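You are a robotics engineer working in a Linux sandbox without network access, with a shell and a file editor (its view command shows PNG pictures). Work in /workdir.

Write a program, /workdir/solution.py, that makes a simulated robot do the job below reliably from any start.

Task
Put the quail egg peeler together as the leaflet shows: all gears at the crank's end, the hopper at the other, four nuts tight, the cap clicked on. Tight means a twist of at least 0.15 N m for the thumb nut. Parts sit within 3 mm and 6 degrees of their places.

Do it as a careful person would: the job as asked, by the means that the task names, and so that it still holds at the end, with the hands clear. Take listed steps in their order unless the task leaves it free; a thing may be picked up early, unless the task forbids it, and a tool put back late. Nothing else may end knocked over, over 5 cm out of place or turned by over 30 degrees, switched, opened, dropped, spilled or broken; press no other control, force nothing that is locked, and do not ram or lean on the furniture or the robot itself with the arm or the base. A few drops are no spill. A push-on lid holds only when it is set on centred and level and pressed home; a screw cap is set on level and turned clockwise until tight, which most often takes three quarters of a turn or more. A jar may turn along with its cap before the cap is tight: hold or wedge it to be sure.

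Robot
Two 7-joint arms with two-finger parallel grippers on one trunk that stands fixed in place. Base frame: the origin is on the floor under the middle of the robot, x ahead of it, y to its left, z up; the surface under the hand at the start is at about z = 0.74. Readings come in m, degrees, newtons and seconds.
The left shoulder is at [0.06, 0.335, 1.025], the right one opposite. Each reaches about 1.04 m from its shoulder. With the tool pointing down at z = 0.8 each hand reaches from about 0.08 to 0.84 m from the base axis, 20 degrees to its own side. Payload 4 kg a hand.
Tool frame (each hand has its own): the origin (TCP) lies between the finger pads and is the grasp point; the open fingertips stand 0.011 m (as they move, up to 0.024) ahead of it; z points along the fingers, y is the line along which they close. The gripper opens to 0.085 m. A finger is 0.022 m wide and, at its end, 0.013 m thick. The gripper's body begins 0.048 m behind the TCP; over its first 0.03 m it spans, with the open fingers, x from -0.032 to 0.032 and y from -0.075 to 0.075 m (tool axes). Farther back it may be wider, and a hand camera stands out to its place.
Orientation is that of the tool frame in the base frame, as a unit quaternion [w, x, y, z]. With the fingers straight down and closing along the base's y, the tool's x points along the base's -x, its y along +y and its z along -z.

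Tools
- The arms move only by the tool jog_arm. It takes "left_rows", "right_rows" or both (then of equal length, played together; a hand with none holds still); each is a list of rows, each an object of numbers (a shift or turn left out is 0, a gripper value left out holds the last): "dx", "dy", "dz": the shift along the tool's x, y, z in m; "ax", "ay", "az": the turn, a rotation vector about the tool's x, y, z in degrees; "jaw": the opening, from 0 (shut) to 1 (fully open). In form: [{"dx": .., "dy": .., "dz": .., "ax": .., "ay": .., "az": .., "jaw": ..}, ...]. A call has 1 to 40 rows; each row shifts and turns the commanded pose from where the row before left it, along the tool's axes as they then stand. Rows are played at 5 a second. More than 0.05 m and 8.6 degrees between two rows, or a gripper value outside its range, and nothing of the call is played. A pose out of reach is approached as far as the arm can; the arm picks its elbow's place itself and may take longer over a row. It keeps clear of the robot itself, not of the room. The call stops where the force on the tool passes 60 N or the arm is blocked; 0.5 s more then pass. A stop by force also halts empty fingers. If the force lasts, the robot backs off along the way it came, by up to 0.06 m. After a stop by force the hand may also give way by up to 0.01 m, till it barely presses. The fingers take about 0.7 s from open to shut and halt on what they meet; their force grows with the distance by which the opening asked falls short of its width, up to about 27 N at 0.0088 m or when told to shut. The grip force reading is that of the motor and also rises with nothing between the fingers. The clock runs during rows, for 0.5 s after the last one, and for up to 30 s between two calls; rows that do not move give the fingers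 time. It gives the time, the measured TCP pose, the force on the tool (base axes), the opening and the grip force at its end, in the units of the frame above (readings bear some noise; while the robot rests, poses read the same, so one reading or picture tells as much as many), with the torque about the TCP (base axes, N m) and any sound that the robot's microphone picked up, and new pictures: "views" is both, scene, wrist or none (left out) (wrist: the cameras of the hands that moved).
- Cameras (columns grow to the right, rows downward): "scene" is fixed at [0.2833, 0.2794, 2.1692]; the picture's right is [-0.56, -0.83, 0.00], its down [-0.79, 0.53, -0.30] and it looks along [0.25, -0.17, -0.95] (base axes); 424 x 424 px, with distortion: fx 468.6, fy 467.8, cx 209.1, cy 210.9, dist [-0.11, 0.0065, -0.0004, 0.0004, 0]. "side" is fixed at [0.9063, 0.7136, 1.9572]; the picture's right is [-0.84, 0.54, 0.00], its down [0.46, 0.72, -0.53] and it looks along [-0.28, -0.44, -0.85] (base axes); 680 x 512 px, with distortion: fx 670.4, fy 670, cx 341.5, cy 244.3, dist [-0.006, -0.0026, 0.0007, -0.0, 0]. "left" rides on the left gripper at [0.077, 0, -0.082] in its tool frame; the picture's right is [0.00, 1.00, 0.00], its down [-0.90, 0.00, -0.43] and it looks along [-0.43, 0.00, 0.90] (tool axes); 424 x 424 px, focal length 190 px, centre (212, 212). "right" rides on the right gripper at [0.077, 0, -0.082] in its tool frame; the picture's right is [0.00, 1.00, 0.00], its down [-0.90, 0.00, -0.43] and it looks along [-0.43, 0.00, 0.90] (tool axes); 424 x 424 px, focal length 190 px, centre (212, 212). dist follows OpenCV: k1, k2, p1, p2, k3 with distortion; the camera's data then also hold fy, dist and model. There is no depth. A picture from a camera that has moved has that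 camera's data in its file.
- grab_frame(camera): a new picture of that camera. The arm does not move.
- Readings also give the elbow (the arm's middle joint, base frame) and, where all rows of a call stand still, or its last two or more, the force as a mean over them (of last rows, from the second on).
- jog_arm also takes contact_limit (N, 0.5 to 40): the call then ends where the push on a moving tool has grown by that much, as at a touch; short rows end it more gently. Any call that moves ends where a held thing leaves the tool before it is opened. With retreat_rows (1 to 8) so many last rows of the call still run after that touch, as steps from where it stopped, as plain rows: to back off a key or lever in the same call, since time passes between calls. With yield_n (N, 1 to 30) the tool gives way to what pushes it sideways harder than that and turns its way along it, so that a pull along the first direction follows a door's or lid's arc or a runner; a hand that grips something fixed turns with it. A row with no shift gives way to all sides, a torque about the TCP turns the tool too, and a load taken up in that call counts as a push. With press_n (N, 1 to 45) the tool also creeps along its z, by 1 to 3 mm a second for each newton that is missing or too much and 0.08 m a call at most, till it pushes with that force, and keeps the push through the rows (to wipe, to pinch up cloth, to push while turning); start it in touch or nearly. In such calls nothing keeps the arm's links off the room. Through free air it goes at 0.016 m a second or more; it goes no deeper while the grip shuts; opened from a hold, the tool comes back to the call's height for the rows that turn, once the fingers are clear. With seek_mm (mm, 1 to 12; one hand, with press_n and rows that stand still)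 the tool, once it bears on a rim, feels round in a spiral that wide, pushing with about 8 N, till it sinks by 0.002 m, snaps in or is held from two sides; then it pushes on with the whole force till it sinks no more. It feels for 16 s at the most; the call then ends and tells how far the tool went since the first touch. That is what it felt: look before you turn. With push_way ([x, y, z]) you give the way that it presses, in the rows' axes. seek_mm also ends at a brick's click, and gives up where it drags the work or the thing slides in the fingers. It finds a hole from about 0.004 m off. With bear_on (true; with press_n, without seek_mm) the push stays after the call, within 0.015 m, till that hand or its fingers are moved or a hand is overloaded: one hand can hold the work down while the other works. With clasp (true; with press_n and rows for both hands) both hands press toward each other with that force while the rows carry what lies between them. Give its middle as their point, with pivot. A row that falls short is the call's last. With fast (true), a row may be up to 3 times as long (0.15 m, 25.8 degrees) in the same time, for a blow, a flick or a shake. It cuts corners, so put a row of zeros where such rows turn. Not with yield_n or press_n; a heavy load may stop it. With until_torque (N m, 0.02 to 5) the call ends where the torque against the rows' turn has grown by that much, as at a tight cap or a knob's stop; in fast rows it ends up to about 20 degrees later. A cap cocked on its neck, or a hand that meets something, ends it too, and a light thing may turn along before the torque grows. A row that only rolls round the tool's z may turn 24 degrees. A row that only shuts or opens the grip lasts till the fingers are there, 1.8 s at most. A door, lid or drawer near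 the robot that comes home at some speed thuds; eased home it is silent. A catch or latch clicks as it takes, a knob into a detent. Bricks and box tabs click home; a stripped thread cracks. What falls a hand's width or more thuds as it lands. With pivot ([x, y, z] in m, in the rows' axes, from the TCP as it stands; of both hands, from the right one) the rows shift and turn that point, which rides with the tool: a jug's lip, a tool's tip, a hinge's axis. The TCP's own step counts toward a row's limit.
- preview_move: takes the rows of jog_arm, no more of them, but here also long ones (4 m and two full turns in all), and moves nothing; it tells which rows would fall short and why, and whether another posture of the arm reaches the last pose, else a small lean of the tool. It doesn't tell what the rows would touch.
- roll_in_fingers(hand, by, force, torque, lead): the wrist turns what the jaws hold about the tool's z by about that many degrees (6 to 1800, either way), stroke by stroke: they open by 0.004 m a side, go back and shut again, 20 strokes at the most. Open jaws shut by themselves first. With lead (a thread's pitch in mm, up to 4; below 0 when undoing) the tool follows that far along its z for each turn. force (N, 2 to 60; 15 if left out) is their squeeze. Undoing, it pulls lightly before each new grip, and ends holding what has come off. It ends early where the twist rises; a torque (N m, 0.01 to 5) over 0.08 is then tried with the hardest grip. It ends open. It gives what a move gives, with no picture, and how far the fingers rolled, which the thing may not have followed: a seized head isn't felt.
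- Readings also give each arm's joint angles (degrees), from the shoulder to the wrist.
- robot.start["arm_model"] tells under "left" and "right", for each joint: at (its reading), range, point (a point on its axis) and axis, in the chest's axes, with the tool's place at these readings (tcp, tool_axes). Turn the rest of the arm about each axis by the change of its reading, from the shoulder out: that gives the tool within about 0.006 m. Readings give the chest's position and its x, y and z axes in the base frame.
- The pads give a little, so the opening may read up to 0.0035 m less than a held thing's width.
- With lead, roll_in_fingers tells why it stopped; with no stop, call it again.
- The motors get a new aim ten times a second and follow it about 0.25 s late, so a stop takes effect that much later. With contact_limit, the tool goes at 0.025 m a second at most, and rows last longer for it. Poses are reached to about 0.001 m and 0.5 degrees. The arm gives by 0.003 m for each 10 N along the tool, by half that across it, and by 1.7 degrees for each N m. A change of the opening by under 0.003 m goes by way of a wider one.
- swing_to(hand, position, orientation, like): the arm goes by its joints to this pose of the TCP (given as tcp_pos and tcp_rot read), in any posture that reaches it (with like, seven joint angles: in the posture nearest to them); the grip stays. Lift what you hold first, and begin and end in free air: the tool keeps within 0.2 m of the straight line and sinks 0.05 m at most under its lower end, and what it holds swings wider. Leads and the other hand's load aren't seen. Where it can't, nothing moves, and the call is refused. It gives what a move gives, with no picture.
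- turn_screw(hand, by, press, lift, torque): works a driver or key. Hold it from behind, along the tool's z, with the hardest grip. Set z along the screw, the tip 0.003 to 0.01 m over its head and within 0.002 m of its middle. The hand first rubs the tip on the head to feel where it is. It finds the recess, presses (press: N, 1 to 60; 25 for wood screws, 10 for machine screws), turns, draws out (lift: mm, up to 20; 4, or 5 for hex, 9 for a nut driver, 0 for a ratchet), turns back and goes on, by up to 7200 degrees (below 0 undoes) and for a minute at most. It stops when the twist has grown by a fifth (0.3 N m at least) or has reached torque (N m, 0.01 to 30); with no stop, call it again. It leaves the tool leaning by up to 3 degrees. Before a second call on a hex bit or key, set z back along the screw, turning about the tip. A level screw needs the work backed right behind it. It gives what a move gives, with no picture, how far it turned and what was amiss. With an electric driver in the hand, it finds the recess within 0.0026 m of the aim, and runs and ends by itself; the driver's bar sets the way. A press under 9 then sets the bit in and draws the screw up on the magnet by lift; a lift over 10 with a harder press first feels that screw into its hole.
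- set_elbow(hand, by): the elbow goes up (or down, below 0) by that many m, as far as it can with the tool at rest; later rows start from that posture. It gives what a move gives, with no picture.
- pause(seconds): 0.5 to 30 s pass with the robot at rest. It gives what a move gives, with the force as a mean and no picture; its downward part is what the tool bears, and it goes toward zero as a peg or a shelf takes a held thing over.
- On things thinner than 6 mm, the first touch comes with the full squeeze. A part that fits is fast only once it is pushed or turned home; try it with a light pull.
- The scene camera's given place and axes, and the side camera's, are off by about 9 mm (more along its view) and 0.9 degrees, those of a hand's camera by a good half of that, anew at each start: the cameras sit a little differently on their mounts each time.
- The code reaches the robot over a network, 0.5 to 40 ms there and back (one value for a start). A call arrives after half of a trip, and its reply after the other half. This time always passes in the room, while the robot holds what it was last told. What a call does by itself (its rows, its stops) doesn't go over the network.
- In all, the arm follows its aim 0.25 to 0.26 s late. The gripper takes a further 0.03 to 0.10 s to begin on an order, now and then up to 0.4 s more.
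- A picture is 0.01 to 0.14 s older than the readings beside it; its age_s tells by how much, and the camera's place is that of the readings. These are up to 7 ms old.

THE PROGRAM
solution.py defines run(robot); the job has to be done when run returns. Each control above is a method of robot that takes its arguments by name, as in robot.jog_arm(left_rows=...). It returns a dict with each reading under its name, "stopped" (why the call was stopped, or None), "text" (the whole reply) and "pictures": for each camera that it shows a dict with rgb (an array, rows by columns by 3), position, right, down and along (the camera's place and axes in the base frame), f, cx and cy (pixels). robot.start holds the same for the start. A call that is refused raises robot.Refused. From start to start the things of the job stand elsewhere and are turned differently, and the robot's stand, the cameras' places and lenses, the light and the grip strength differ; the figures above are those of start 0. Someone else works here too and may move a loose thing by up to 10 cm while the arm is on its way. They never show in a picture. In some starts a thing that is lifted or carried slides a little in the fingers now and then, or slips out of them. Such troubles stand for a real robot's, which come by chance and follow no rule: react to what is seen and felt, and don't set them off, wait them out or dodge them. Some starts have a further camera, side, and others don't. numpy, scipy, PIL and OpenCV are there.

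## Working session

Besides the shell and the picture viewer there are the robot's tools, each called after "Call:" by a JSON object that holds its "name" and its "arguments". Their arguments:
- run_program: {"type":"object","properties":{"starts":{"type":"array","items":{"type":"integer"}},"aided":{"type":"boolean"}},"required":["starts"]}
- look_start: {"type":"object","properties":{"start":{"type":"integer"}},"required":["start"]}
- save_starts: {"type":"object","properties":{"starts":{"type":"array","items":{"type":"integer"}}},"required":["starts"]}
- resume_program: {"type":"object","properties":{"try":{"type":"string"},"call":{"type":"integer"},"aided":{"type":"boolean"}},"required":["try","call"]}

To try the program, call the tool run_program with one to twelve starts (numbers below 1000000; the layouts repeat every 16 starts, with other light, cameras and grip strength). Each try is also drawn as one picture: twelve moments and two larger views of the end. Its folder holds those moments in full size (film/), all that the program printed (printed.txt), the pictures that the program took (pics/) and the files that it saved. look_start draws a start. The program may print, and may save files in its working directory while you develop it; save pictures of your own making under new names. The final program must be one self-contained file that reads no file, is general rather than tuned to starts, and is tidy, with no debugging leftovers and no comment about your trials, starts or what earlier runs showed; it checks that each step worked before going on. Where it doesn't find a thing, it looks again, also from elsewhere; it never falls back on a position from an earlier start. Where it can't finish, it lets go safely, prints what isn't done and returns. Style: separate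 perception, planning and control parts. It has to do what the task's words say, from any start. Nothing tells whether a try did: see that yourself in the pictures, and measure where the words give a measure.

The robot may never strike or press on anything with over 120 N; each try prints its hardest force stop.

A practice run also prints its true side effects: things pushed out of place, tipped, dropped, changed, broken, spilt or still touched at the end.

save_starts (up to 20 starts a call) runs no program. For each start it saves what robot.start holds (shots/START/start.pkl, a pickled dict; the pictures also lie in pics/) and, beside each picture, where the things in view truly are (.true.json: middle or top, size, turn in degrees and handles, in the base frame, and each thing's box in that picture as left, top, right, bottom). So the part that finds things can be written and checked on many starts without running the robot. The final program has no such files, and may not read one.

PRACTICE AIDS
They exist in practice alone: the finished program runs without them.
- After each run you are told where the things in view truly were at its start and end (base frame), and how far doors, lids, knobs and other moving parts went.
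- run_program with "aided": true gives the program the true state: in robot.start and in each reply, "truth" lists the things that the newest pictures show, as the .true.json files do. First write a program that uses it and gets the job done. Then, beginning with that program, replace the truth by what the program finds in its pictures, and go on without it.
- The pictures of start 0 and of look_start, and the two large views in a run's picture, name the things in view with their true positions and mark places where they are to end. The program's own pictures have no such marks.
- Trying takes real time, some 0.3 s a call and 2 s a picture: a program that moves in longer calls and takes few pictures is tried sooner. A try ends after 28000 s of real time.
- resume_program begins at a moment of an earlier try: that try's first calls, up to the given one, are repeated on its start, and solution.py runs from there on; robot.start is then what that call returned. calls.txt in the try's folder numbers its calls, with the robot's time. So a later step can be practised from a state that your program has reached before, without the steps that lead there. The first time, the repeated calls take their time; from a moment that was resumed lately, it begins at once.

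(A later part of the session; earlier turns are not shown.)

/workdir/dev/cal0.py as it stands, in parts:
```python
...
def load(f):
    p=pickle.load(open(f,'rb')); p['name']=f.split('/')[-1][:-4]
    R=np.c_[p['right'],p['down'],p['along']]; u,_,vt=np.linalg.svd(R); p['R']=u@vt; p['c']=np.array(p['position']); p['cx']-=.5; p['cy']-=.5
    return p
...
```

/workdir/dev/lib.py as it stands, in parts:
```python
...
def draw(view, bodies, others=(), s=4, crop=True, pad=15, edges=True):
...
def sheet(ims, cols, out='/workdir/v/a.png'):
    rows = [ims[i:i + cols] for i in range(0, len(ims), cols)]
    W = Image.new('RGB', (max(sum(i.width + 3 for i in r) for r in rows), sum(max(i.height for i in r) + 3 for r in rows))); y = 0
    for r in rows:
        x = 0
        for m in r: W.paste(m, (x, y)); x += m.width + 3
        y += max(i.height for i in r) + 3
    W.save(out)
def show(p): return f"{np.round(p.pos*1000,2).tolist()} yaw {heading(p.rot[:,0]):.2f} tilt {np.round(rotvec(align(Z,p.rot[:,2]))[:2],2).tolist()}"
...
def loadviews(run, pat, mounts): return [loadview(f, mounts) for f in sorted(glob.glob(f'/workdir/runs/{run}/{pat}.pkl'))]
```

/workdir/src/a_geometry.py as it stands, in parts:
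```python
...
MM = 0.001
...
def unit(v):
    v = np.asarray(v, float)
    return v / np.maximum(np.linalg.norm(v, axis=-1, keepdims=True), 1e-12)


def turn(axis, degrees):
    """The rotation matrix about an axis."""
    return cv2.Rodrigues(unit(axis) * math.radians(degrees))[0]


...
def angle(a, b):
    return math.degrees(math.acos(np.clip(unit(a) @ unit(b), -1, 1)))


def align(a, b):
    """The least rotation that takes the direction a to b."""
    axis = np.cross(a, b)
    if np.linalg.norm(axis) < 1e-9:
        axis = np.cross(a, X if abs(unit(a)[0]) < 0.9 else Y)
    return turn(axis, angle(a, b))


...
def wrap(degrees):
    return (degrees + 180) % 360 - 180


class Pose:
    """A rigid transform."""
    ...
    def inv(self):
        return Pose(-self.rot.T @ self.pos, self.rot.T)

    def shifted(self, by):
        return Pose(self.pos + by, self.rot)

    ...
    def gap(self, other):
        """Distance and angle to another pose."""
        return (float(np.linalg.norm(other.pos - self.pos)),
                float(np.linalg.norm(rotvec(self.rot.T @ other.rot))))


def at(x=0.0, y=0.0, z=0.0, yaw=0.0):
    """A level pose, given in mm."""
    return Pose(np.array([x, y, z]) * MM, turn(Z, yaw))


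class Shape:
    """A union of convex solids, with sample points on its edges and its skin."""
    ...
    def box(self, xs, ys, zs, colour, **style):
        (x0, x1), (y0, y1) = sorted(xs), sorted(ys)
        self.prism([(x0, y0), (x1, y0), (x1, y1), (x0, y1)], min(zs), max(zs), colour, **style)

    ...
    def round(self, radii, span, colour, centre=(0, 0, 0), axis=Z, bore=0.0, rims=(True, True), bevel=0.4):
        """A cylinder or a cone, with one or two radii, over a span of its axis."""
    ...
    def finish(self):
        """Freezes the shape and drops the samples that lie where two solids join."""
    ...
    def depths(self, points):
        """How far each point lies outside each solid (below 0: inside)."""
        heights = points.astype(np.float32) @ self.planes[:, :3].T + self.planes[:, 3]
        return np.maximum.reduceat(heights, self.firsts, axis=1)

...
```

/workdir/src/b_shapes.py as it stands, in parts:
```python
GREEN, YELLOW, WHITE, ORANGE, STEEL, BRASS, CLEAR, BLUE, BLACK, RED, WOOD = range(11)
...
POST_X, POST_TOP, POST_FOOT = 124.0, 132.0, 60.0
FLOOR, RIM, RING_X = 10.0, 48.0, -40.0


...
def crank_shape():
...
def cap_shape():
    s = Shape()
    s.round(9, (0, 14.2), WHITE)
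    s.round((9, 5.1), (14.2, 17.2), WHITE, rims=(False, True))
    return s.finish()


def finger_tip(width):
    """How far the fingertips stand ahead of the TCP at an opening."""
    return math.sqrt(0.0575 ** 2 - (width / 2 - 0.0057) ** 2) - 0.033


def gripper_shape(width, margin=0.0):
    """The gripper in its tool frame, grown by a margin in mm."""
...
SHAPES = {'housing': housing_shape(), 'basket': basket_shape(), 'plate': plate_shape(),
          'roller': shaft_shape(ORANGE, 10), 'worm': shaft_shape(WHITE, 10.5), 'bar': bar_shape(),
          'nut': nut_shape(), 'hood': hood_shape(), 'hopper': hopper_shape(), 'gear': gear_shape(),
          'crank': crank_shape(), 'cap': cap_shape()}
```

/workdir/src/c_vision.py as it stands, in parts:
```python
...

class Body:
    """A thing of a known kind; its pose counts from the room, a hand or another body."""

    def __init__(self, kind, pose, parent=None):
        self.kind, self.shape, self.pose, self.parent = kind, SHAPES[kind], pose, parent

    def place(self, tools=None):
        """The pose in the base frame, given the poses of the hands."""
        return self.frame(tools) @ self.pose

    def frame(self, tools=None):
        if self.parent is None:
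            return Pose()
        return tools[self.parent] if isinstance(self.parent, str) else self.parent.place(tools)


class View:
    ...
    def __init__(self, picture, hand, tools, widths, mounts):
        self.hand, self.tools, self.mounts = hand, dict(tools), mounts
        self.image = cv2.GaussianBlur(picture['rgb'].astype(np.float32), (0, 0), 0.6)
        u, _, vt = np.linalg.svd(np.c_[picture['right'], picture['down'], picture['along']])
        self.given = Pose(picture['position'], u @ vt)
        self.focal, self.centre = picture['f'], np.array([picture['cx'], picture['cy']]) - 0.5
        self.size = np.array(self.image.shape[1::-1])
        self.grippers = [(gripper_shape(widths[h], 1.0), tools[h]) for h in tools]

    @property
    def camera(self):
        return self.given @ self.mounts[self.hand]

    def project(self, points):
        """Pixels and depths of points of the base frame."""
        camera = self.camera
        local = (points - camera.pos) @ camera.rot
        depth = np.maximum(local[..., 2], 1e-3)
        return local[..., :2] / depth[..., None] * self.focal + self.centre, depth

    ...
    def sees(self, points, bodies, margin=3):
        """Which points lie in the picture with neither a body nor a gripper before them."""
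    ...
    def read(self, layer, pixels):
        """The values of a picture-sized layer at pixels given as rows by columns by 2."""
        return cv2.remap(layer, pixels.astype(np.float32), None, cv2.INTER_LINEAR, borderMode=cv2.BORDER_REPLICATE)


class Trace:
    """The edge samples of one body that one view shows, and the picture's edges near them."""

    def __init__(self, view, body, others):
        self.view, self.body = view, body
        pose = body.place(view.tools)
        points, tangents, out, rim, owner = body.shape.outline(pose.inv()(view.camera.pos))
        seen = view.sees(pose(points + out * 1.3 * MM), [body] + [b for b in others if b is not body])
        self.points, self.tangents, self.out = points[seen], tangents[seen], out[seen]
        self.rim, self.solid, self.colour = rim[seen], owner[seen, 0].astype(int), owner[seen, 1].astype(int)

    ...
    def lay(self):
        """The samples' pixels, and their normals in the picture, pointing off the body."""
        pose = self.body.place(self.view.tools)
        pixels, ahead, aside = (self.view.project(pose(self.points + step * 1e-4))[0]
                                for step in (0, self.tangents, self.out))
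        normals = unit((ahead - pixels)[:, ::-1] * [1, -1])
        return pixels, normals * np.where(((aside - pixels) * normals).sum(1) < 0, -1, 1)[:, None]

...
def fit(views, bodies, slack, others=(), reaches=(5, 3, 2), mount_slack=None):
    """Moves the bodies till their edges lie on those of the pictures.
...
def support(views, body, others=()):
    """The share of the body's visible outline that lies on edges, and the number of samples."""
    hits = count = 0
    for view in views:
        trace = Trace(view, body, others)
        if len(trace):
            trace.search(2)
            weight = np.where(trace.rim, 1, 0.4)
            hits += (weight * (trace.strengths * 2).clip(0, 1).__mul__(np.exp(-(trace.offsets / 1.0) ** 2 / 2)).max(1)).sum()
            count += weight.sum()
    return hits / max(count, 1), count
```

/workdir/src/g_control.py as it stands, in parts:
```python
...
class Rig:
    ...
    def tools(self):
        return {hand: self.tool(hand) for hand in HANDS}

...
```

View /workdir/v/a.png

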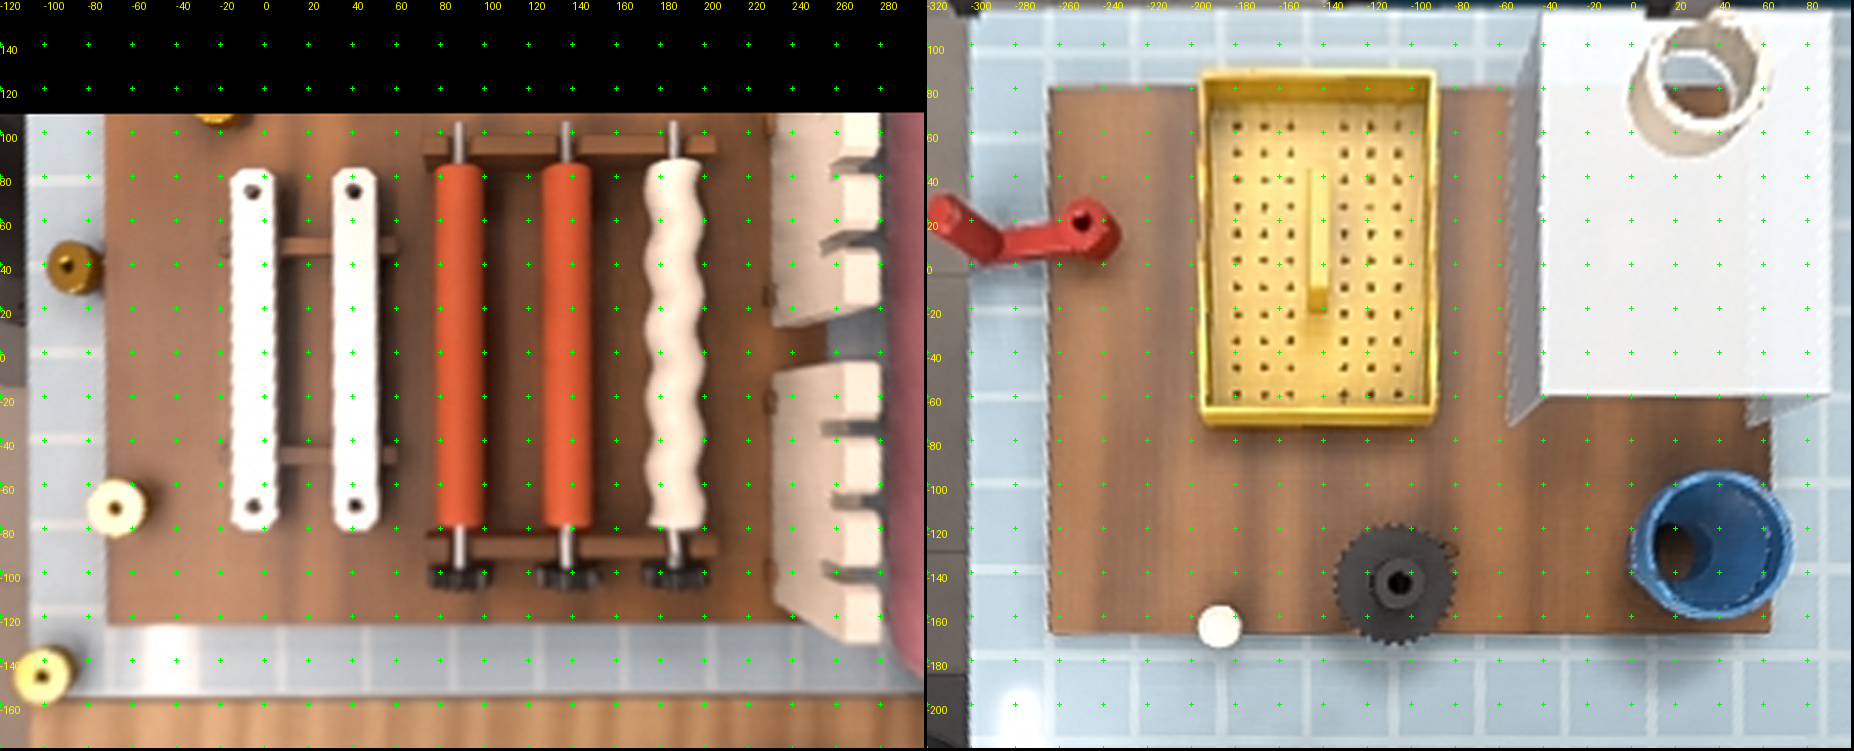

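```bash
cd /workdir && wc dev/xbase.py dev/x[1-6].py && sed -n 1,200p dev/xbase.py | cut -c1-220 | tail -75; cat dev/x1.py dev/x2.py | cut -c1-240
```

```text
  128  1241  9047 dev/xbase.py
   22   141  1021 dev/x1.py
   30   292  1856 dev/x2.py
   16   151  1069 dev/x3.py
   12    87   658 dev/x4.py
   30   258  1705 dev/x5.py
   30   289  1903 dev/x6.py
  268  2459 17259 total
        a = s.tool(h); y0 = s.yaw(h); R = goal.rot; y1 = math.degrees(math.atan2(-R[0, 1], R[1, 1]))
        az = heading(goal.pos - [.06, .335 if h == 'left' else -.335, 0]); mid = az + (180 if h == 'left' else -180)
        y1 = mid + wrap(y1 - mid)
        a1 = Pose([*a.pos[:2], max(a.pos[2], top)], a.rot); b1 = Pose([*goal.pos[:2], max(goal.pos[2], top)], R)
        m = Pose((a1.pos + b1.pos) / 2, turn(Z, (y1 - y0) / 2) @ a.rot)
        return s.move(h, lean(h, a1), lean(h, m), lean(h, b1), goal, **kw)
    def jaw(s, h, w, n=1): return s.jog(h, [dict(jaw=float(w) / .085)] + [STILL] * n)
    def by(s, h, d, **kw): return s.move(h, s.tool(h).shifted(np.array(d) * MM), **kw)
    def snap(s, h, name='p'):
        pic = dict(s.call('grab_frame', camera=h)['pictures'][h]); s.n += 1
        tools = {k: s.tool(k) for k in ('left', 'right')}; widths = {k: max(s.last[k + '_width'], 0) for k in tools}
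        pickle.dump(dict(pic, hand=h, tools={k: (t.pos, t.rot) for k, t in tools.items()}, widths=widths), open(f'{name}_{s.n:03d}.pkl', 'wb'))
        return View(pic, h, tools, widths, MOUNTS) if h in tools else None
    def truth(s, name=''):
        for t in s.last.get('truth', []):
            if name in str(t): print('   TRUTH', t)
HOUS = {'left': at(628.21, 60.34, 740, -112.47), 'right': at(629.57, 59.47, 740, -112.55)}
def grip(x, y, z, yaw=0., pitch=0.): return Pose(np.array([x, y, z]) * MM, down(yaw, pitch))
FLAT = (5, 5, .3, .05, .05, 4)
def look(b, h, target, dist, yaw, pitch=0., name='look', top=.93):
    R = down(yaw, pitch); cam = Pose((0, 0, 0), R) @ CAM_IN_TOOL
    b.go(h, Pose(np.array(target) - cam.rot[:, 2] * dist - cam.pos, R), top=top)
    return b.snap(h, name)
def trim(b, h, goal, n=1):
    for i in range(n):
        b.move(h, goal, still=1)
    e = goal.inv() @ b.tool(h); print('   err', (e.pos * 1000).round(2), rotvec(e.rot).round(2))
def pick(b, h, body, g, w, others=(), hover=.05, lift=.05, round_=False):
    b.go(h, lean(h, (body.pose @ g).shifted(Z * hover)), jaw=w)
    v = b.snap(h, body.kind); was = body.pose
    fit([v], [body], [FLAT[:5] + (.01 if round_ else 4,)], others)
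    print(' seen', body.kind, show(body.pose), np.round(support([v], body, others), 2))
    G = body.pose @ g
    b.move(h, G.shifted(Z * .015), still=0); b.move(h, G, contact_limit=6)
    b.jaw(h, 0); b.st(h, 'shut', body.pose)
    b.move(h, b.tool(h).shifted(Z * .012), lean(h, b.tool(h).shifted(Z * lift)), step=.01, still=0)
    body.pose, body.parent = g.inv(), h
def place(b, h, body, H, target, hover, w, others=(), round_=False, force=6, over=.003, release=True, top=.95):
    b.go(h, (H.pose @ target @ body.pose.inv()).shifted(Z * hover), top=top)
    v = b.snap(h, body.kind + '_over'); was = body.pose
    fit([v], [body], [(2, .3, 1, .2, .7, .3)], [H, *others]); fit([v], [H], [(3, 3, .3, .05, .05, 2)], [body, *others])
    print(' in hand', show(was.inv() @ body.pose), np.round(support([v], body, [H, *others]), 2), 'housing', show(H.pose), np.round(support([v], H, [body, *others]), 2))
    G = H.pose @ target @ body.pose.inv()
    assert support([v], H, [body, *others])[0] > .6
    trim(b, h, G.shifted(Z * hover), 1)
    b.move(h, G.shifted(-Z * over), contact_limit=force, step=.01, still=0); b.st(h, 'down', H.pose)
    print('  part at', show(H.pose.inv() @ b.tool(h) @ body.pose))
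    if release:
        assert abs((H.pose.inv() @ b.tool(h) @ body.pose).pos[2] - target.pos[2]) < .006
        let_go(b, h, body, H, w, others)
def let_go(b, h, body, H, w, others=()):
    body.pose, body.parent = H.pose.inv() @ b.tool(h) @ body.pose, H
    b.jaw(h, w); b.move(h, b.tool(h).shifted(Z * .03), lean(h, b.tool(h).shifted(Z * .07))); v = b.snap(h, body.kind + '_after')
    fit([v], [body], [(2, 2, 2, 1, 1, 1)], [H, *others]); print('  ends at', show(body.pose), np.round(support([v], body, [H, *others]), 2))
    for t in b.last.get('truth', []):
        if body.kind in t['name'] and np.linalg.norm(np.array(t['centre']) - H.pose.pos) < .19: print('   TRUTH', t['centre'], t['yaw'], t['tilt'], t['foot_top_z'])
def park(b, h): b.go(h, grip(420, 400 if h == 'left' else -400, 1020, 90 if h == 'left' else -90))
def stage(upto):
    HR = Body('housing', at(563.7, 42.3, 740, -111.72))
    L = [('basket', at(0, 0, 10)), ('plate', at(85, 0, 10, 90)), ('plate', at(-85, 0, 10, 90)), ('roller', at(0, 27, 58)), ('roller', at(0, -27, 58)), ('worm', at(0, 0, 66)),
         ('bar', at(85, 0, 76, 90)), ('bar', at(-85, 0, 76, 90))] + [('nut', at(x, y, 84)) for x in (85, -85) for y in (68, -68)]
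    return HR, [Body(k, p, HR) for k, p in L[:upto]]
def spin(deg, step=24.):
    n = max(1, math.ceil(abs(deg) / step)); return [dict(az=deg / n)] * n
def stroke(b, h, HR, stud, z, sweep, squeeze, **kw):
    """open, go back to the start of the range, shut, turn"""
    j7 = b.last[h + '_joint angles'][6]; sgn = -1 if h == 'right' else 1
    back = -(150 - j7) if h == 'right' else -(150 + j7)
    t = b.tool(h); goal = HR.pose @ stud @ at(0, 0, z + 27); e = t.rot.T @ (goal.pos - t.pos); tilt = t.rot.T @ rotvec(align(t.rot[:, 2], -Z))
    rows = [dict(jaw=.033 / .085), dict(dx=float(e[0]), dy=float(e[1]), dz=float(e[2]), ax=float(tilt[0]), ay=float(tilt[1]))] + spin(back) + [STILL, dict(jaw=(.0232 - squeeze) / .085)] + spin(sweep)
    t0 = time.time(); r = b.jog(h, rows, **kw); b.st(h, f'stroke {back:.0f} {time.time() - t0:.1f}s g={b.last[h + "_grip_force"]} {b.last[h + "_joint angles"]}', HR.pose)
    return r
def nutz(b, h, HR, stud, z):
    v = b.snap(h, 'nut_on'); N = Body('nut', stud @ at(0, 0, z), HR); fit([v], [N], [(.3, .3, 3, .01, .01, .01)], [HR])
    print('  nut', show(N.pose), np.round(support([v], N), 2), [(t['name'], t['foot_top_z'], t['yaw'], t['tilt']) for t in b.last['truth'] if t['centre'][2] > .818])

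def run(robot):
    b = XB(robot); h = 'left'; H = HOUS[h]
    print({k: v for k, v in robot.start.items() if k not in ('pictures', 'text')})
    g = H @ grip(0, -56.5, 52, 180)
    b.go(h, g.shifted(Z * .06), jaw=.035); b.st(h, 'over', H)
    b.move(h, g, contact_limit=5); b.st(h, 'down', H)
    b.jaw(h, 0); b.st(h, 'shut', H)
    b.call('pause', seconds=1); b.st(h, 'rest', H)
    b.by(h, (-20, 0, 0), step=.005); b.st(h, 'drag', H)
    b.call('pause', seconds=1); b.st(h, 'rest', H)
    b.by(h, (-50, 0, 0), step=.02); b.st(h, 'drag', H)
    b.by(h, (0, 0, 6), step=.002); b.st(h, 'lift', H)
    b.call('pause', seconds=1); b.st(h, 'rest', H)
    b.snap(h)
    t = b.tool(h); c = (t @ g.inv() @ H).pos
    b.move(h, t.turned(turn(Z, -60), c)); b.st(h, 'turned', H)
    b.by(h, (0, 0, -12), contact_limit=8); b.st(h, 'set', H)
    b.jog(h, [STILL] * 3); b.st(h, 'still', H)
    b.jog(h, [STILL] * 3); b.st(h, 'still', H)
    b.jaw(h, .035); b.st(h, 'open', H)
    b.by(h, (0, 0, 150)); b.snap(h); b.truth('housing')

def run(robot):
    b = XB(robot); h = 'left'; H0 = HOUS[h]
    g = grip(45, -56.5, 52, 180)
    b.go(h, (H0 @ g).shifted(Z * .06), jaw=.035); b.move(h, H0 @ g, contact_limit=5); b.jaw(h, 0)
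    H1 = at(560, 40, 740, -112.47)
    b.move(h, H1 @ g, step=.01); b.st(h, 'dragged', H1); b.jaw(h, .035); b.by(h, (0, 0, 100))
    HL = Body('housing', H1)
    V = [look(b, h, H1([0, 0, .04]), .26, y, p) for y, p in ((90, 0), (0, 0))]
    fit(V, [HL], [(10, 10, .01, .01, .01, 8)], reaches=(12, 8, 5, 3, 2)); print(show(HL.pose), support(V, HL)); assert support(V, HL)[0] > .7
    K = Body('basket', at(582, 377, 748, -90))
    pick(b, h, K, grip(0, 0, 32, 180), .035)
    place(b, h, K, HL, at(0, 0, 12, 0), .045, .03)
    park(b, h)
    h = 'right'; HR = Body('housing', HL.pose); K.parent = HR
    P = [Body('plate', at(778.9, -189, 748, -88.9)), Body('plate', at(781.2, -313, 748, -88.9))]
    pick(b, h, P[1], grip(-27, 0, 62, 0), .035, P, hover=.03, lift=.08)
    place(b, h, P[1], HR, at(85, 0, 12, 90), .05, .025, [K])
    pick(b, h, P[0], grip(27, 0, 62, 0, 0), .035, P, hover=.03, lift=.08)
    place(b, h, P[0], HR, at(-85, 0, 12, 90), .05, .025, [K])
    done = [K, *P]
    for kind, p, t in (('roller', at(632.4, -253.7, 766.2, -88.9), at(0, 27, 60.5)), ('roller', at(678.4, -252.9, 766.2, -88.9), at(0, -27, 60.5)), ('worm', at(724.4, -252, 766.2, -88.9), at(0, 0, 68.5))):
        R = Body(kind, p)
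        pick(b, h, R, grip(0, 0, 13, 0), .036, lift=.06)
        place(b, h, R, HR, t, .03, .03, done); done.append(R)
    for p, t, off in ((at(543, -256, 756, -88.9), at(85, 0, 78, 90), -27), (at(587, -255, 756, -88.9), at(-85, 0, 78, 90), 0)):
        R = Body('bar', p)
        pick(b, h, R, grip(off, 0, 21, 0), .034, lift=.06)
        place(b, h, R, HR, t, .03, .028, done); done.append(R)
    print('HL', show(HL.pose), 'HR', show(HR.pose))
```

```bash
cd /workdir && python - <<'EOF'
import re
p='src/b_shapes.py'; s=open(p).read()
s=s.replace('''def finger_tip(width):''','''def board_shape():
    s = Shape()
    s.box((-164, 164), (-124, 124), (0, BOARD / MM), WOOD)
    return s.finish()


def finger_tip(width):''')
s=s.replace("'crank': crank_shape(), 'cap': cap_shape()}","""'crank': crank_shape(), 'cap': cap_shape(), 'board': board_shape()}

# The axis about which a round part may be turned freely, and the parts that look the same half turned.
ROUND = {'roller': X, 'worm': X, 'nut': Z, 'hopper': Z, 'gear': Z, 'cap': Z}
TWO_WAY = ('basket', 'plate', 'bar', 'board')""")
s=s.replace("FLOOR, RIM, RING_X = 10.0, 48.0, -40.0","FLOOR, RIM, RING_X = 10.0, 48.0, -40.0\nTABLE, BOARD = 0.74, 0.008")
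open(p,'w').write(s)
p='src/c_vision.py'; s=open(p).read()
s=s.replace('''class Body:
''','''# The ranges of hue, saturation and value in which the parts' colours show.
PAINTS = {GREEN: ((68, 125), (0.18, 0.6), (0.15, 1)), YELLOW: ((37, 52), (0.48, 1), (0.3, 1)),
          WHITE: ((15, 70), (0, 0.26), (0.5, 1)), ORANGE: ((10, 18), (0.58, 1), (0.25, 1)),
          STEEL: ((0, 70), (0, 0.12), (0.5, 1)), BRASS: ((36, 70), (0.1, 1), (0.28, 1)),
          BLUE: ((200, 235), (0.38, 1), (0.1, 0.7)), BLACK: ((-180, 180), (0, 0.3), (0, 0.42)),
          RED: ((-5, 13), (0.48, 1), (0.22, 1)), WOOD: ((15, 32), (0.33, 0.75), (0.15, 0.9))}


class Body:
''')
s=s.replace('''        self.grippers = [(gripper_shape(widths[h], 1.0), tools[h]) for h in tools]
''','''        self.grippers = [(gripper_shape(widths[h], 1.0), tools[h]) for h in tools]
        self.layers = {}
''')
s=s.replace('''

class Trace:''','''
    def paint(self, colour):
        """A layer that tells how well each pixel goes with a colour, from 0 to 1."""
        if colour not in self.layers:
            hue, sat, value = np.moveaxis(cv2.cvtColor(self.image / 255, cv2.COLOR_RGB2HSV), 2, 0)
            hues, sats, values = PAINTS[colour]
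            off = [(np.abs(wrap(hue - np.mean(hues))) - np.ptp(hues) / 2) * np.maximum(sat - 0.06, 0) / 2.5,
                   np.maximum(sats[0] - sat, sat - sats[1]) / 0.06,
                   np.maximum(values[0] - value, value - values[1]) / 0.08]
            self.layers[colour] = np.exp(-sum(np.maximum(o, 0) ** 2 for o in off) / 2).astype(np.float32)
        return self.layers[colour]

    def ridges(self, reach):
        """Eight layers that tell how clear an edge of each direction is within reach pixels."""
        if ('ridges', reach) not in self.layers:
            gx, gy = (cv2.Sobel(self.image, cv2.CV_32F, *order) / 8 for order in ((1, 0), (0, 1)))
            total, layers = (gx * gx + gy * gy).sum(2) + 1e-3, []
            for t in np.arange(8) * math.pi / 8:
                energy = ((gx * math.cos(t) + gy * math.sin(t)) ** 2).sum(2)
                clear = np.minimum(np.sqrt(energy) / 9, 1) * (energy / total) ** 3
                layers.append(sum(cv2.dilate(clear, np.ones((2 * r + 1, 2 * r + 1))) for r in (reach // 2, reach)) / 2)
            self.layers['ridges', reach] = np.array(layers)
        return self.layers['ridges', reach]

    def skin(self, body, others):
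        """The skin samples of a body that the view shows: points in the body's frame, and colours."""
        pose, skin = body.place(self.tools), body.shape.skin
        eye = pose.inv()(self.camera.pos)
        skin = skin[((unit(eye - skin[:, :3]) * skin[:, 3:6]).sum(1) > 0.25) & (skin[:, 6] != CLEAR)]
        solid = [b for b in others if b is not body and b.kind != 'hood'] + [body]
        skin = skin[self.sees(pose(skin[:, :3] + skin[:, 3:6] * MM), solid)]
        return skin[:, :3], skin[:, 6].astype(int)


class Trace:''')
s=s.replace('''        self.points, self.tangents, self.out = points[seen], tangents[seen], out[seen]
''','''        self.share = seen.mean() if len(seen) else 0.0
        self.points, self.tangents, self.out = points[seen], tangents[seen], out[seen]
''')
s=s.replace('''            hits += (weight * (trace.strengths * 2).clip(0, 1).__mul__(np.exp(-(trace.offsets / 1.0) ** 2 / 2)).max(1)).sum()
''','''            hits += weight @ (np.minimum(trace.strengths * 2, 1) * np.exp(-trace.offsets ** 2 / 2)).max(1)
''')
open(p,'w').write(s.rstrip()+'\n')
EOF
cat > src/d_search.py <<'EOF'


def colouring(views, body, others=()):
    """The share of the body's visible skin that has its colour."""
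    shares = [[0.5]]
    for view in views:
        points, colours = view.skin(body, others)
        pixels = view.project(body.place(view.tools)(points))[0]
        shares += [view.read(view.paint(c), pixels[None, colours == c])[0] for c in set(colours)]
    return float(np.concatenate(shares).mean())


def likeness(views, body, others=()):
    """How much the pictures look like the body at its place, from 0 to 1."""
    share, count = support(views, body, others)
    return share * count / (count + 3) * min(colouring(views, body, others) / 0.8, 1)


def resting(kind, down, ground):
    """The pose of a thing that lies on the ground with one of its own directions pointing down."""
    rot = align(down, -Z)
    return Pose(Z * (ground - (SHAPES[kind].points @ rot[2]).min()), rot)


def spread(items, count):
    """The indices of at most so many items, evenly spaced."""
    return np.linspace(0, len(items) - 1, min(count, len(items))).astype(int)


def scan(view, kind, rest, allowed, others, block=48):
    """Slides and turns a resting thing through a view. Returns scores with their poses."""
    shape, eye = SHAPES[kind], view.camera.pos
    skin = shape.skin[shape.skin[:, 6] != CLEAR]
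    colour = np.bincount(skin[:, 6].astype(int)).argmax()
    skin = skin[skin[:, 6] == colour]
    rank = np.linalg.norm(skin[:, :3] - skin[:, :3].mean(0), axis=1) - 0.05 * skin[:, 3:6] @ rest.rot[2]
    anchor = rest(skin[rank.argmin(), :3])
    size = shape.radius * view.focal / max(eye[2] - anchor[2], 0.05)
    step, paint = int(np.clip(size / 16, 1.5, 6) + 0.5), view.paint(colour)
    ridges = view.ridges(step)
    upright = abs(rest.rot[2, 2]) > 0.99
    span = 1 if upright and ROUND.get(kind) is Z else 180 if upright and kind in TWO_WAY else 360
    yaws = np.arange(0, span, np.clip(110 * step / size, 5, 30))

    pixels = np.mgrid[:view.size[0]:step, :view.size[1]:step].reshape(2, -1).T
    pixels = pixels[cv2.dilate(paint, np.ones((3, 3)))[pixels[:, 1], pixels[:, 0]] > 0.6]
    rays = view.rays(pixels)
    spots = eye + rays * (anchor[2] - eye[2]) / np.minimum(rays[:, 2:], -1e-3)
    keep = (rays[:, 2] < -0.45) & allowed(spots)
    keep[keep] = view.sees(spots[keep], [b for b in others if b.kind not in ('board', 'hood')])
    cells, spots = pixels[keep] // block @ [1, 100], spots[keep]
    probes = rest(skin[spread(skin, 24), :3]) - anchor
    found = []
    for cell, yaw in itertools.product(np.unique(cells), yaws):
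        places, spin = spots[cells == cell], turn(Z, yaw)
        tint = view.read(paint, view.project(places[:, None] + probes @ spin.T)[0]).mean(1)
        places, tint = places[tint > 0.5], tint[tint > 0.5]
        if not len(places):
            continue
        middle = places.mean(0)
        trace = Trace(view, Body(kind, Pose(middle - spin @ (anchor - rest.pos), spin @ rest.rot)), ())
        if len(trace) < 8:
            continue
        chosen = spread(trace, 90)
        normals, weight = trace.lay()[1][chosen], np.where(trace.rim[chosen], 1, 0.4)
        way = np.round(np.arctan2(normals[:, 1], normals[:, 0]) * 8 / math.pi).astype(int) % 8
        points = (places - middle)[:, None] + trace.body.pose(trace.points[chosen])
        column, row = np.moveaxis(np.round(view.project(points)[0]).clip(0, view.size - 1).astype(int), 2, 0)
        scores = ridges[way, row, column] @ weight / weight.sum() * np.sqrt(tint) * trace.share ** 0.3
        found.append((scores.max(), trace.body.pose.shifted(places[scores.argmax()] - middle)))
    return found


def alike(kind, a, b, distance, degrees):
    """Whether two poses of a kind of thing look the same, within some bounds."""
    middle, axis = SHAPES[kind].middle, ROUND.get(kind)
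    if axis is not None:
        turned = angle(a.rot @ axis, b.rot @ axis)
    else:
        turned = min(a.gap(b @ at(yaw=yaw))[1] for yaw in ((0, 180) if kind in TWO_WAY else (0,)))
    return np.linalg.norm(a(middle) - b(middle)) < distance and turned < degrees


def overlaps(body, others):
    """Whether the body would share its room with another one."""
    points = body.place()(body.shape.skin[:, :3] - body.shape.skin[:, 3:6] * 2 * MM)
    for other in others:
        if other is not body and other.kind != 'board' and not isinstance(other.parent, str):
            inside = other.shape.depths(other.place().inv()(points)).min(1) < 0
            if inside.mean() > 0.12:
                return True
    return False


def search(views, kind, allowed, others, downs=(-Z,), count=1, slack=(6, 6, 5, 2, 2, 6)):
    """The bodies of a kind that the views show where allowed, best first, each with its likeness."""
    ground = TABLE if kind in ('housing', 'board') else TABLE + BOARD
    guesses = []
    for view, down in itertools.product(views, downs):
        taken = []
        for score, pose in sorted(scan(view, kind, resting(kind, down, ground), allowed, others), key=lambda f: -f[0]):
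            if len(taken) < count + 2 and not any(alike(kind, pose, p, 0.012, 15) for _, p in taken):
                taken.append((score, pose))
        guesses += taken
    rated = []
    for _, pose in sorted(guesses, key=lambda g: -g[0])[:6 + 4 * count]:
        if not any(alike(kind, pose, b.pose, 0.008, 8) and rating > 0.6 for rating, b in rated):
            body = Body(kind, pose)
            fit(views, [body], [slack], others, reaches=(8, 5, 3, 2))
            rated.append((likeness(views, body, others), body))
    best = []
    for rating, body in sorted(rated, key=lambda r: -r[0]):
        taken = [b for _, b in best]
        if not overlaps(body, list(others) + taken) and not any(
                np.linalg.norm(body.pose.pos - b.pose.pos) < 0.015 + 0.2 * (kind == 'board') for b in taken):
            best.append((rating, body))
    return best
EOF
cat > dev/t11.py <<'EOF'
exec(open('/workdir/dev/lib.py').read())
M = pickle.load(open('/workdir/dev/mounts13.pkl', 'rb')); F = pickle.load(open('/workdir/dev/fits13.pkl', 'rb'))
COUNT = dict(housing=1, board=2, hood=1, basket=1, plate=2, roller=2, worm=1, bar=2, hopper=1, gear=1, crank=1, nut=4, cap=1)
allowed = lambda p: (p[:, 0] > .25) & (p[:, 0] < .9) & (np.abs(p[:, 1] - .05) < .6)
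out = {}
for k in map(int, sys.argv[1:]):
    mounts = {h: Pose(*m) for h, m in M[k].items()}; V = loadviews(f'013_start{k}', 'survey*', mounts)
    found = []; line = []
    for kind, n in COUNT.items():
        t0 = time.time(); r = search(V, kind, allowed, found, count=n); s = ''
        for i, (q, b) in enumerate(r[:n + 1]):
            T = [Pose(p, R) for kk, p, R in F[k] if kk == kind]
            ok = any(alike(kind, b.pose, t, .006, 25 if kind == 'nut' else 6) for t in T)
            s += f" {'|' if i == n else ''}{q:.2f}{'' if ok or i == n else '?' + str((b.pose.pos * 1000).round().astype(int).tolist())}"
        found += [b for q, b in r[:n]]
        line.append(f'{kind}({time.time() - t0:.0f}s){s}')
    print(k, '; '.join(line), flush=True)
    pickle.dump([(b.kind, b.pose.pos, b.pose.rot) for b in found], open(f'/workdir/dev/found_{k}.pkl', 'wb'))
EOF
export OMP_NUM_THREADS=1 OPENBLAS_NUM_THREADS=1; (python dev/t11.py 1 2 3 > v/o1.txt 2>&1 &  python dev/t11.py 6 7 10 > v/o2.txt 2>&1; wait); cat v/o1.txt v/o2.txt
```

```text
Still running in the background as job /tmp/bash_jobs.1000/42284afbde21 (pid 2805).
```

```bash
cd /workdir; cat v/o1.txt v/o2.txt; top -bn1 | head -12
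```

```text
1 housing(19s) 0.84; board(10s) 0.63?[548, -284, 748] 0.56?[574, 284, 741] |0.44; hood(81s) 0.81 |0.57; basket(3s) 0.88; plate(31s) 0.87 0.87 |0.80; roller(4s) 0.90 0.88 |0.28; worm(61s) 0.79 |0.53; bar(27s) 0.92 0.57?[541, -16, 750] |0.53; hopper(2s) 0.62 |0.47; gear(2s) 0.52 |0.45; crank(9s) 0.87 |0.71; nut(6s) 0.92 0.91 0.86?[447, -426, 740] 0.81 |0.69; cap(4s) 0.78?[895, 305, 751] |0.77
2 housing(16s) 0.81 |0.18; board(12s) 0.68?[548, -466, 741] 0.61?[625, -137, 739] |0.56; hood(64s) 0.88 |0.57; basket(3s) 0.88 |0.22; plate(27s) 0.90 0.89 |0.52; roller(5s) 0.80 0.80?[673, -139, 759] |0.42; worm(43s) 0.66?[718, -143, 763] |0.65; bar(19s) 0.89 0.84 |0.64; hopper(2s) 0.69 |0.49; gear(3s) 0.89 |0.60; crank(7s) 0.85 |0.66; nut(5s) 0.87 0.84 0.83?[472, -232, 748] 0.77 |0.67; cap(3s) 0.84?[560, 342, 748]
6 housing(13s) 0.73 |0.30; board(11s) 0.71?[498, -465, 737] 0.68?[562, -137, 731] |0.61; hood(72s) 0.85 |0.49; basket(3s) 0.79; plate(28s) 0.88 0.86 |0.64; roller(6s) 0.80 0.78 |0.23; worm(44s) 0.71 |0.61; bar(20s) 0.88 0.83 |0.71; hopper(3s) 0.62 |0.43; gear(3s) 0.79 |0.53; crank(12s) 0.86 |0.56; nut(5s) 0.88 0.87?[419, -208, 747] 0.77 0.76?[857, 391, 748] |0.64; cap(3s) 0.83?[466, 358, 749] |0.47
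7 housing(20s) 0.84 |0.24; board(6s) 0.73?[625, -342, 741] 0.48?[552, -565, 743]; hood(59s) 0.90 |0.46; basket(5s) 0.88 |0.19; plate(26s) 0.89 0.89 |0.60; roller(3s) 0.80 0.78; worm(46s) 0.75 |0.68; bar(22s) 0.92 0.91 |0.65; hopper(2s) 0.82 |0.51; gear(3s) 0.76 |0.43; crank(4s) 0.91 |0.60; nut(5s) 0.92 0.90?[529, -484, 743] 0.90 0.89 |0.69; cap(3s) 0.74?[546, -72, 744] |0.57
top - 14:34:29 up  2:19,  0 users,  load average: 2.17, 1.91, 1.12
Tasks: 76 total, 3 running, 73 sleep, 0 d-sleep, 0 stopped, 0 zombie
%Cpu(s):100.0 us,  0.0 sy,  0.0 ni,  0.0 id,  0.0 wa,  0.0 hi,  0.0 si,  0.0 st 
MiB Mem :   3987.3 total,   3340.2 free,    701.8 used,    138.4 buff/cache     
MiB Swap:      0.0 total,      0.0 free,      0.0 used.   3285.4 avail Mem 

  PID USER      PR  NI    VIRT    RES    SHR S  %CPU  %MEM     TIME+ COMMAND
 2811 agent     20   0  657780 273916  51064 R 100.4   6.7   9:28.94 python3.13
 2812 agent     20   0  656740 274048  51204 R  95.6   6.7   9:27.82 python3.13
    1 root      10 -10   67676  13332   9972 S   0.0   0.3   0:39.26 process_a+
    2 root      20   0       0      0      0 S   0.0   0.0   0:00.00 kthreadd
    3 root      20   0       0      0      0 S   0.0   0.0   0:00.00 pool_work+
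```

```bash
cd /workdir; pkill -f t11.py; cat > dev/t12.py <<'EOF'
exec(open('/workdir/dev/lib.py').read())
M = pickle.load(open('/workdir/dev/mounts13.pkl', 'rb')); F = pickle.load(open('/workdir/dev/fits13.pkl', 'rb'))
ims = []
for a in sys.argv[1:]:
    k, kind = a.split(':'); k = int(k)
    mounts = {h: Pose(*m) for h, m in M[k].items()}; V = loadviews(f'013_start{k}', 'survey*', mounts)
    B = [Body(kk, Pose(p, r)) for kk, p, r in pickle.load(open(f'/workdir/dev/found_{k}.pkl', 'rb'))]
    for b in B:
        if b.kind == kind:
            print(a, show(b.pose), np.round([support([v], b, B) for v in V], 2).tolist(), np.round([colouring([v], b, B) for v in V], 2), [show(Pose(p, r)) for kk, p, r in F[k] if kk == kind][:1])
            for v in V:
                if len(Trace(v, b, B)) > 5: ims.append(draw(v, [b], B, s=330))
sheet(ims, 5)
EOF
python dev/t12.py 1:hopper 1:gear 6:hopper 2:worm 2:hopper 1:cap
```

```text
1:hopper [686.22, 190.68, 749.29] yaw 0.20 tilt [-0.61, -1.27] [[0.95, 32.0], [0.0, 0.0], [0.81, 63.6], [0.0, 0.0]] [0.54 0.5  0.62 0.5 ] ['[684.2, 191.27, 748.83] yaw -92.85 tilt [0.05, 0.56]']
1:gear [574.09, 167.64, 745.7] yaw 0.11 tilt [-0.42, -0.3] [[0.16, 8.2], [0.65, 14.6], [0.83, 83.0], [0.0, 0.0]] [0.25 0.88 0.55 0.5 ] ['[573.53, 166.69, 747.63] yaw -1.95 tilt [-0.25, -0.62]']
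6:hopper [674.14, 308.7, 746.69] yaw -1.61 tilt [-1.71, 1.59] [[0.81, 53.0], [0.0, 0.0], [0.74, 85.4], [0.0, 0.0]] [0.5  0.5  0.67 0.5 ] ['[675.11, 309.42, 747.03] yaw -17.10 tilt [-0.27, 0.41]']
2:worm [717.97, -142.61, 763.11] yaw 91.09 tilt [1.25, 0.02] [[0.0, 0.0], [0.71, 137.8], [0.62, 102.0], [0.65, 66.0]] [0.5  0.91 0.85 0.92] ['[716.0, -138.52, 766.78] yaw -90.63 tilt [-0.37, 0.0]']
2:hopper [739.77, 345.2, 746.03] yaw -0.04 tilt [-0.53, -0.17] [[0.88, 81.8], [0.0, 0.0], [0.82, 43.0], [0.0, 0.0]] [0.59 0.5  0.7  0.5 ] ['[739.89, 345.82, 746.96] yaw -89.99 tilt [0.29, 0.38]']
1:cap [894.78, 304.87, 751.01] yaw 0.02 tilt [0.28, 0.18] [[0.73, 12.8], [0.0, 0.0], [0.86, 39.0], [0.0, 0.0]] [0.9  0.5  0.98 0.5 ] []
```

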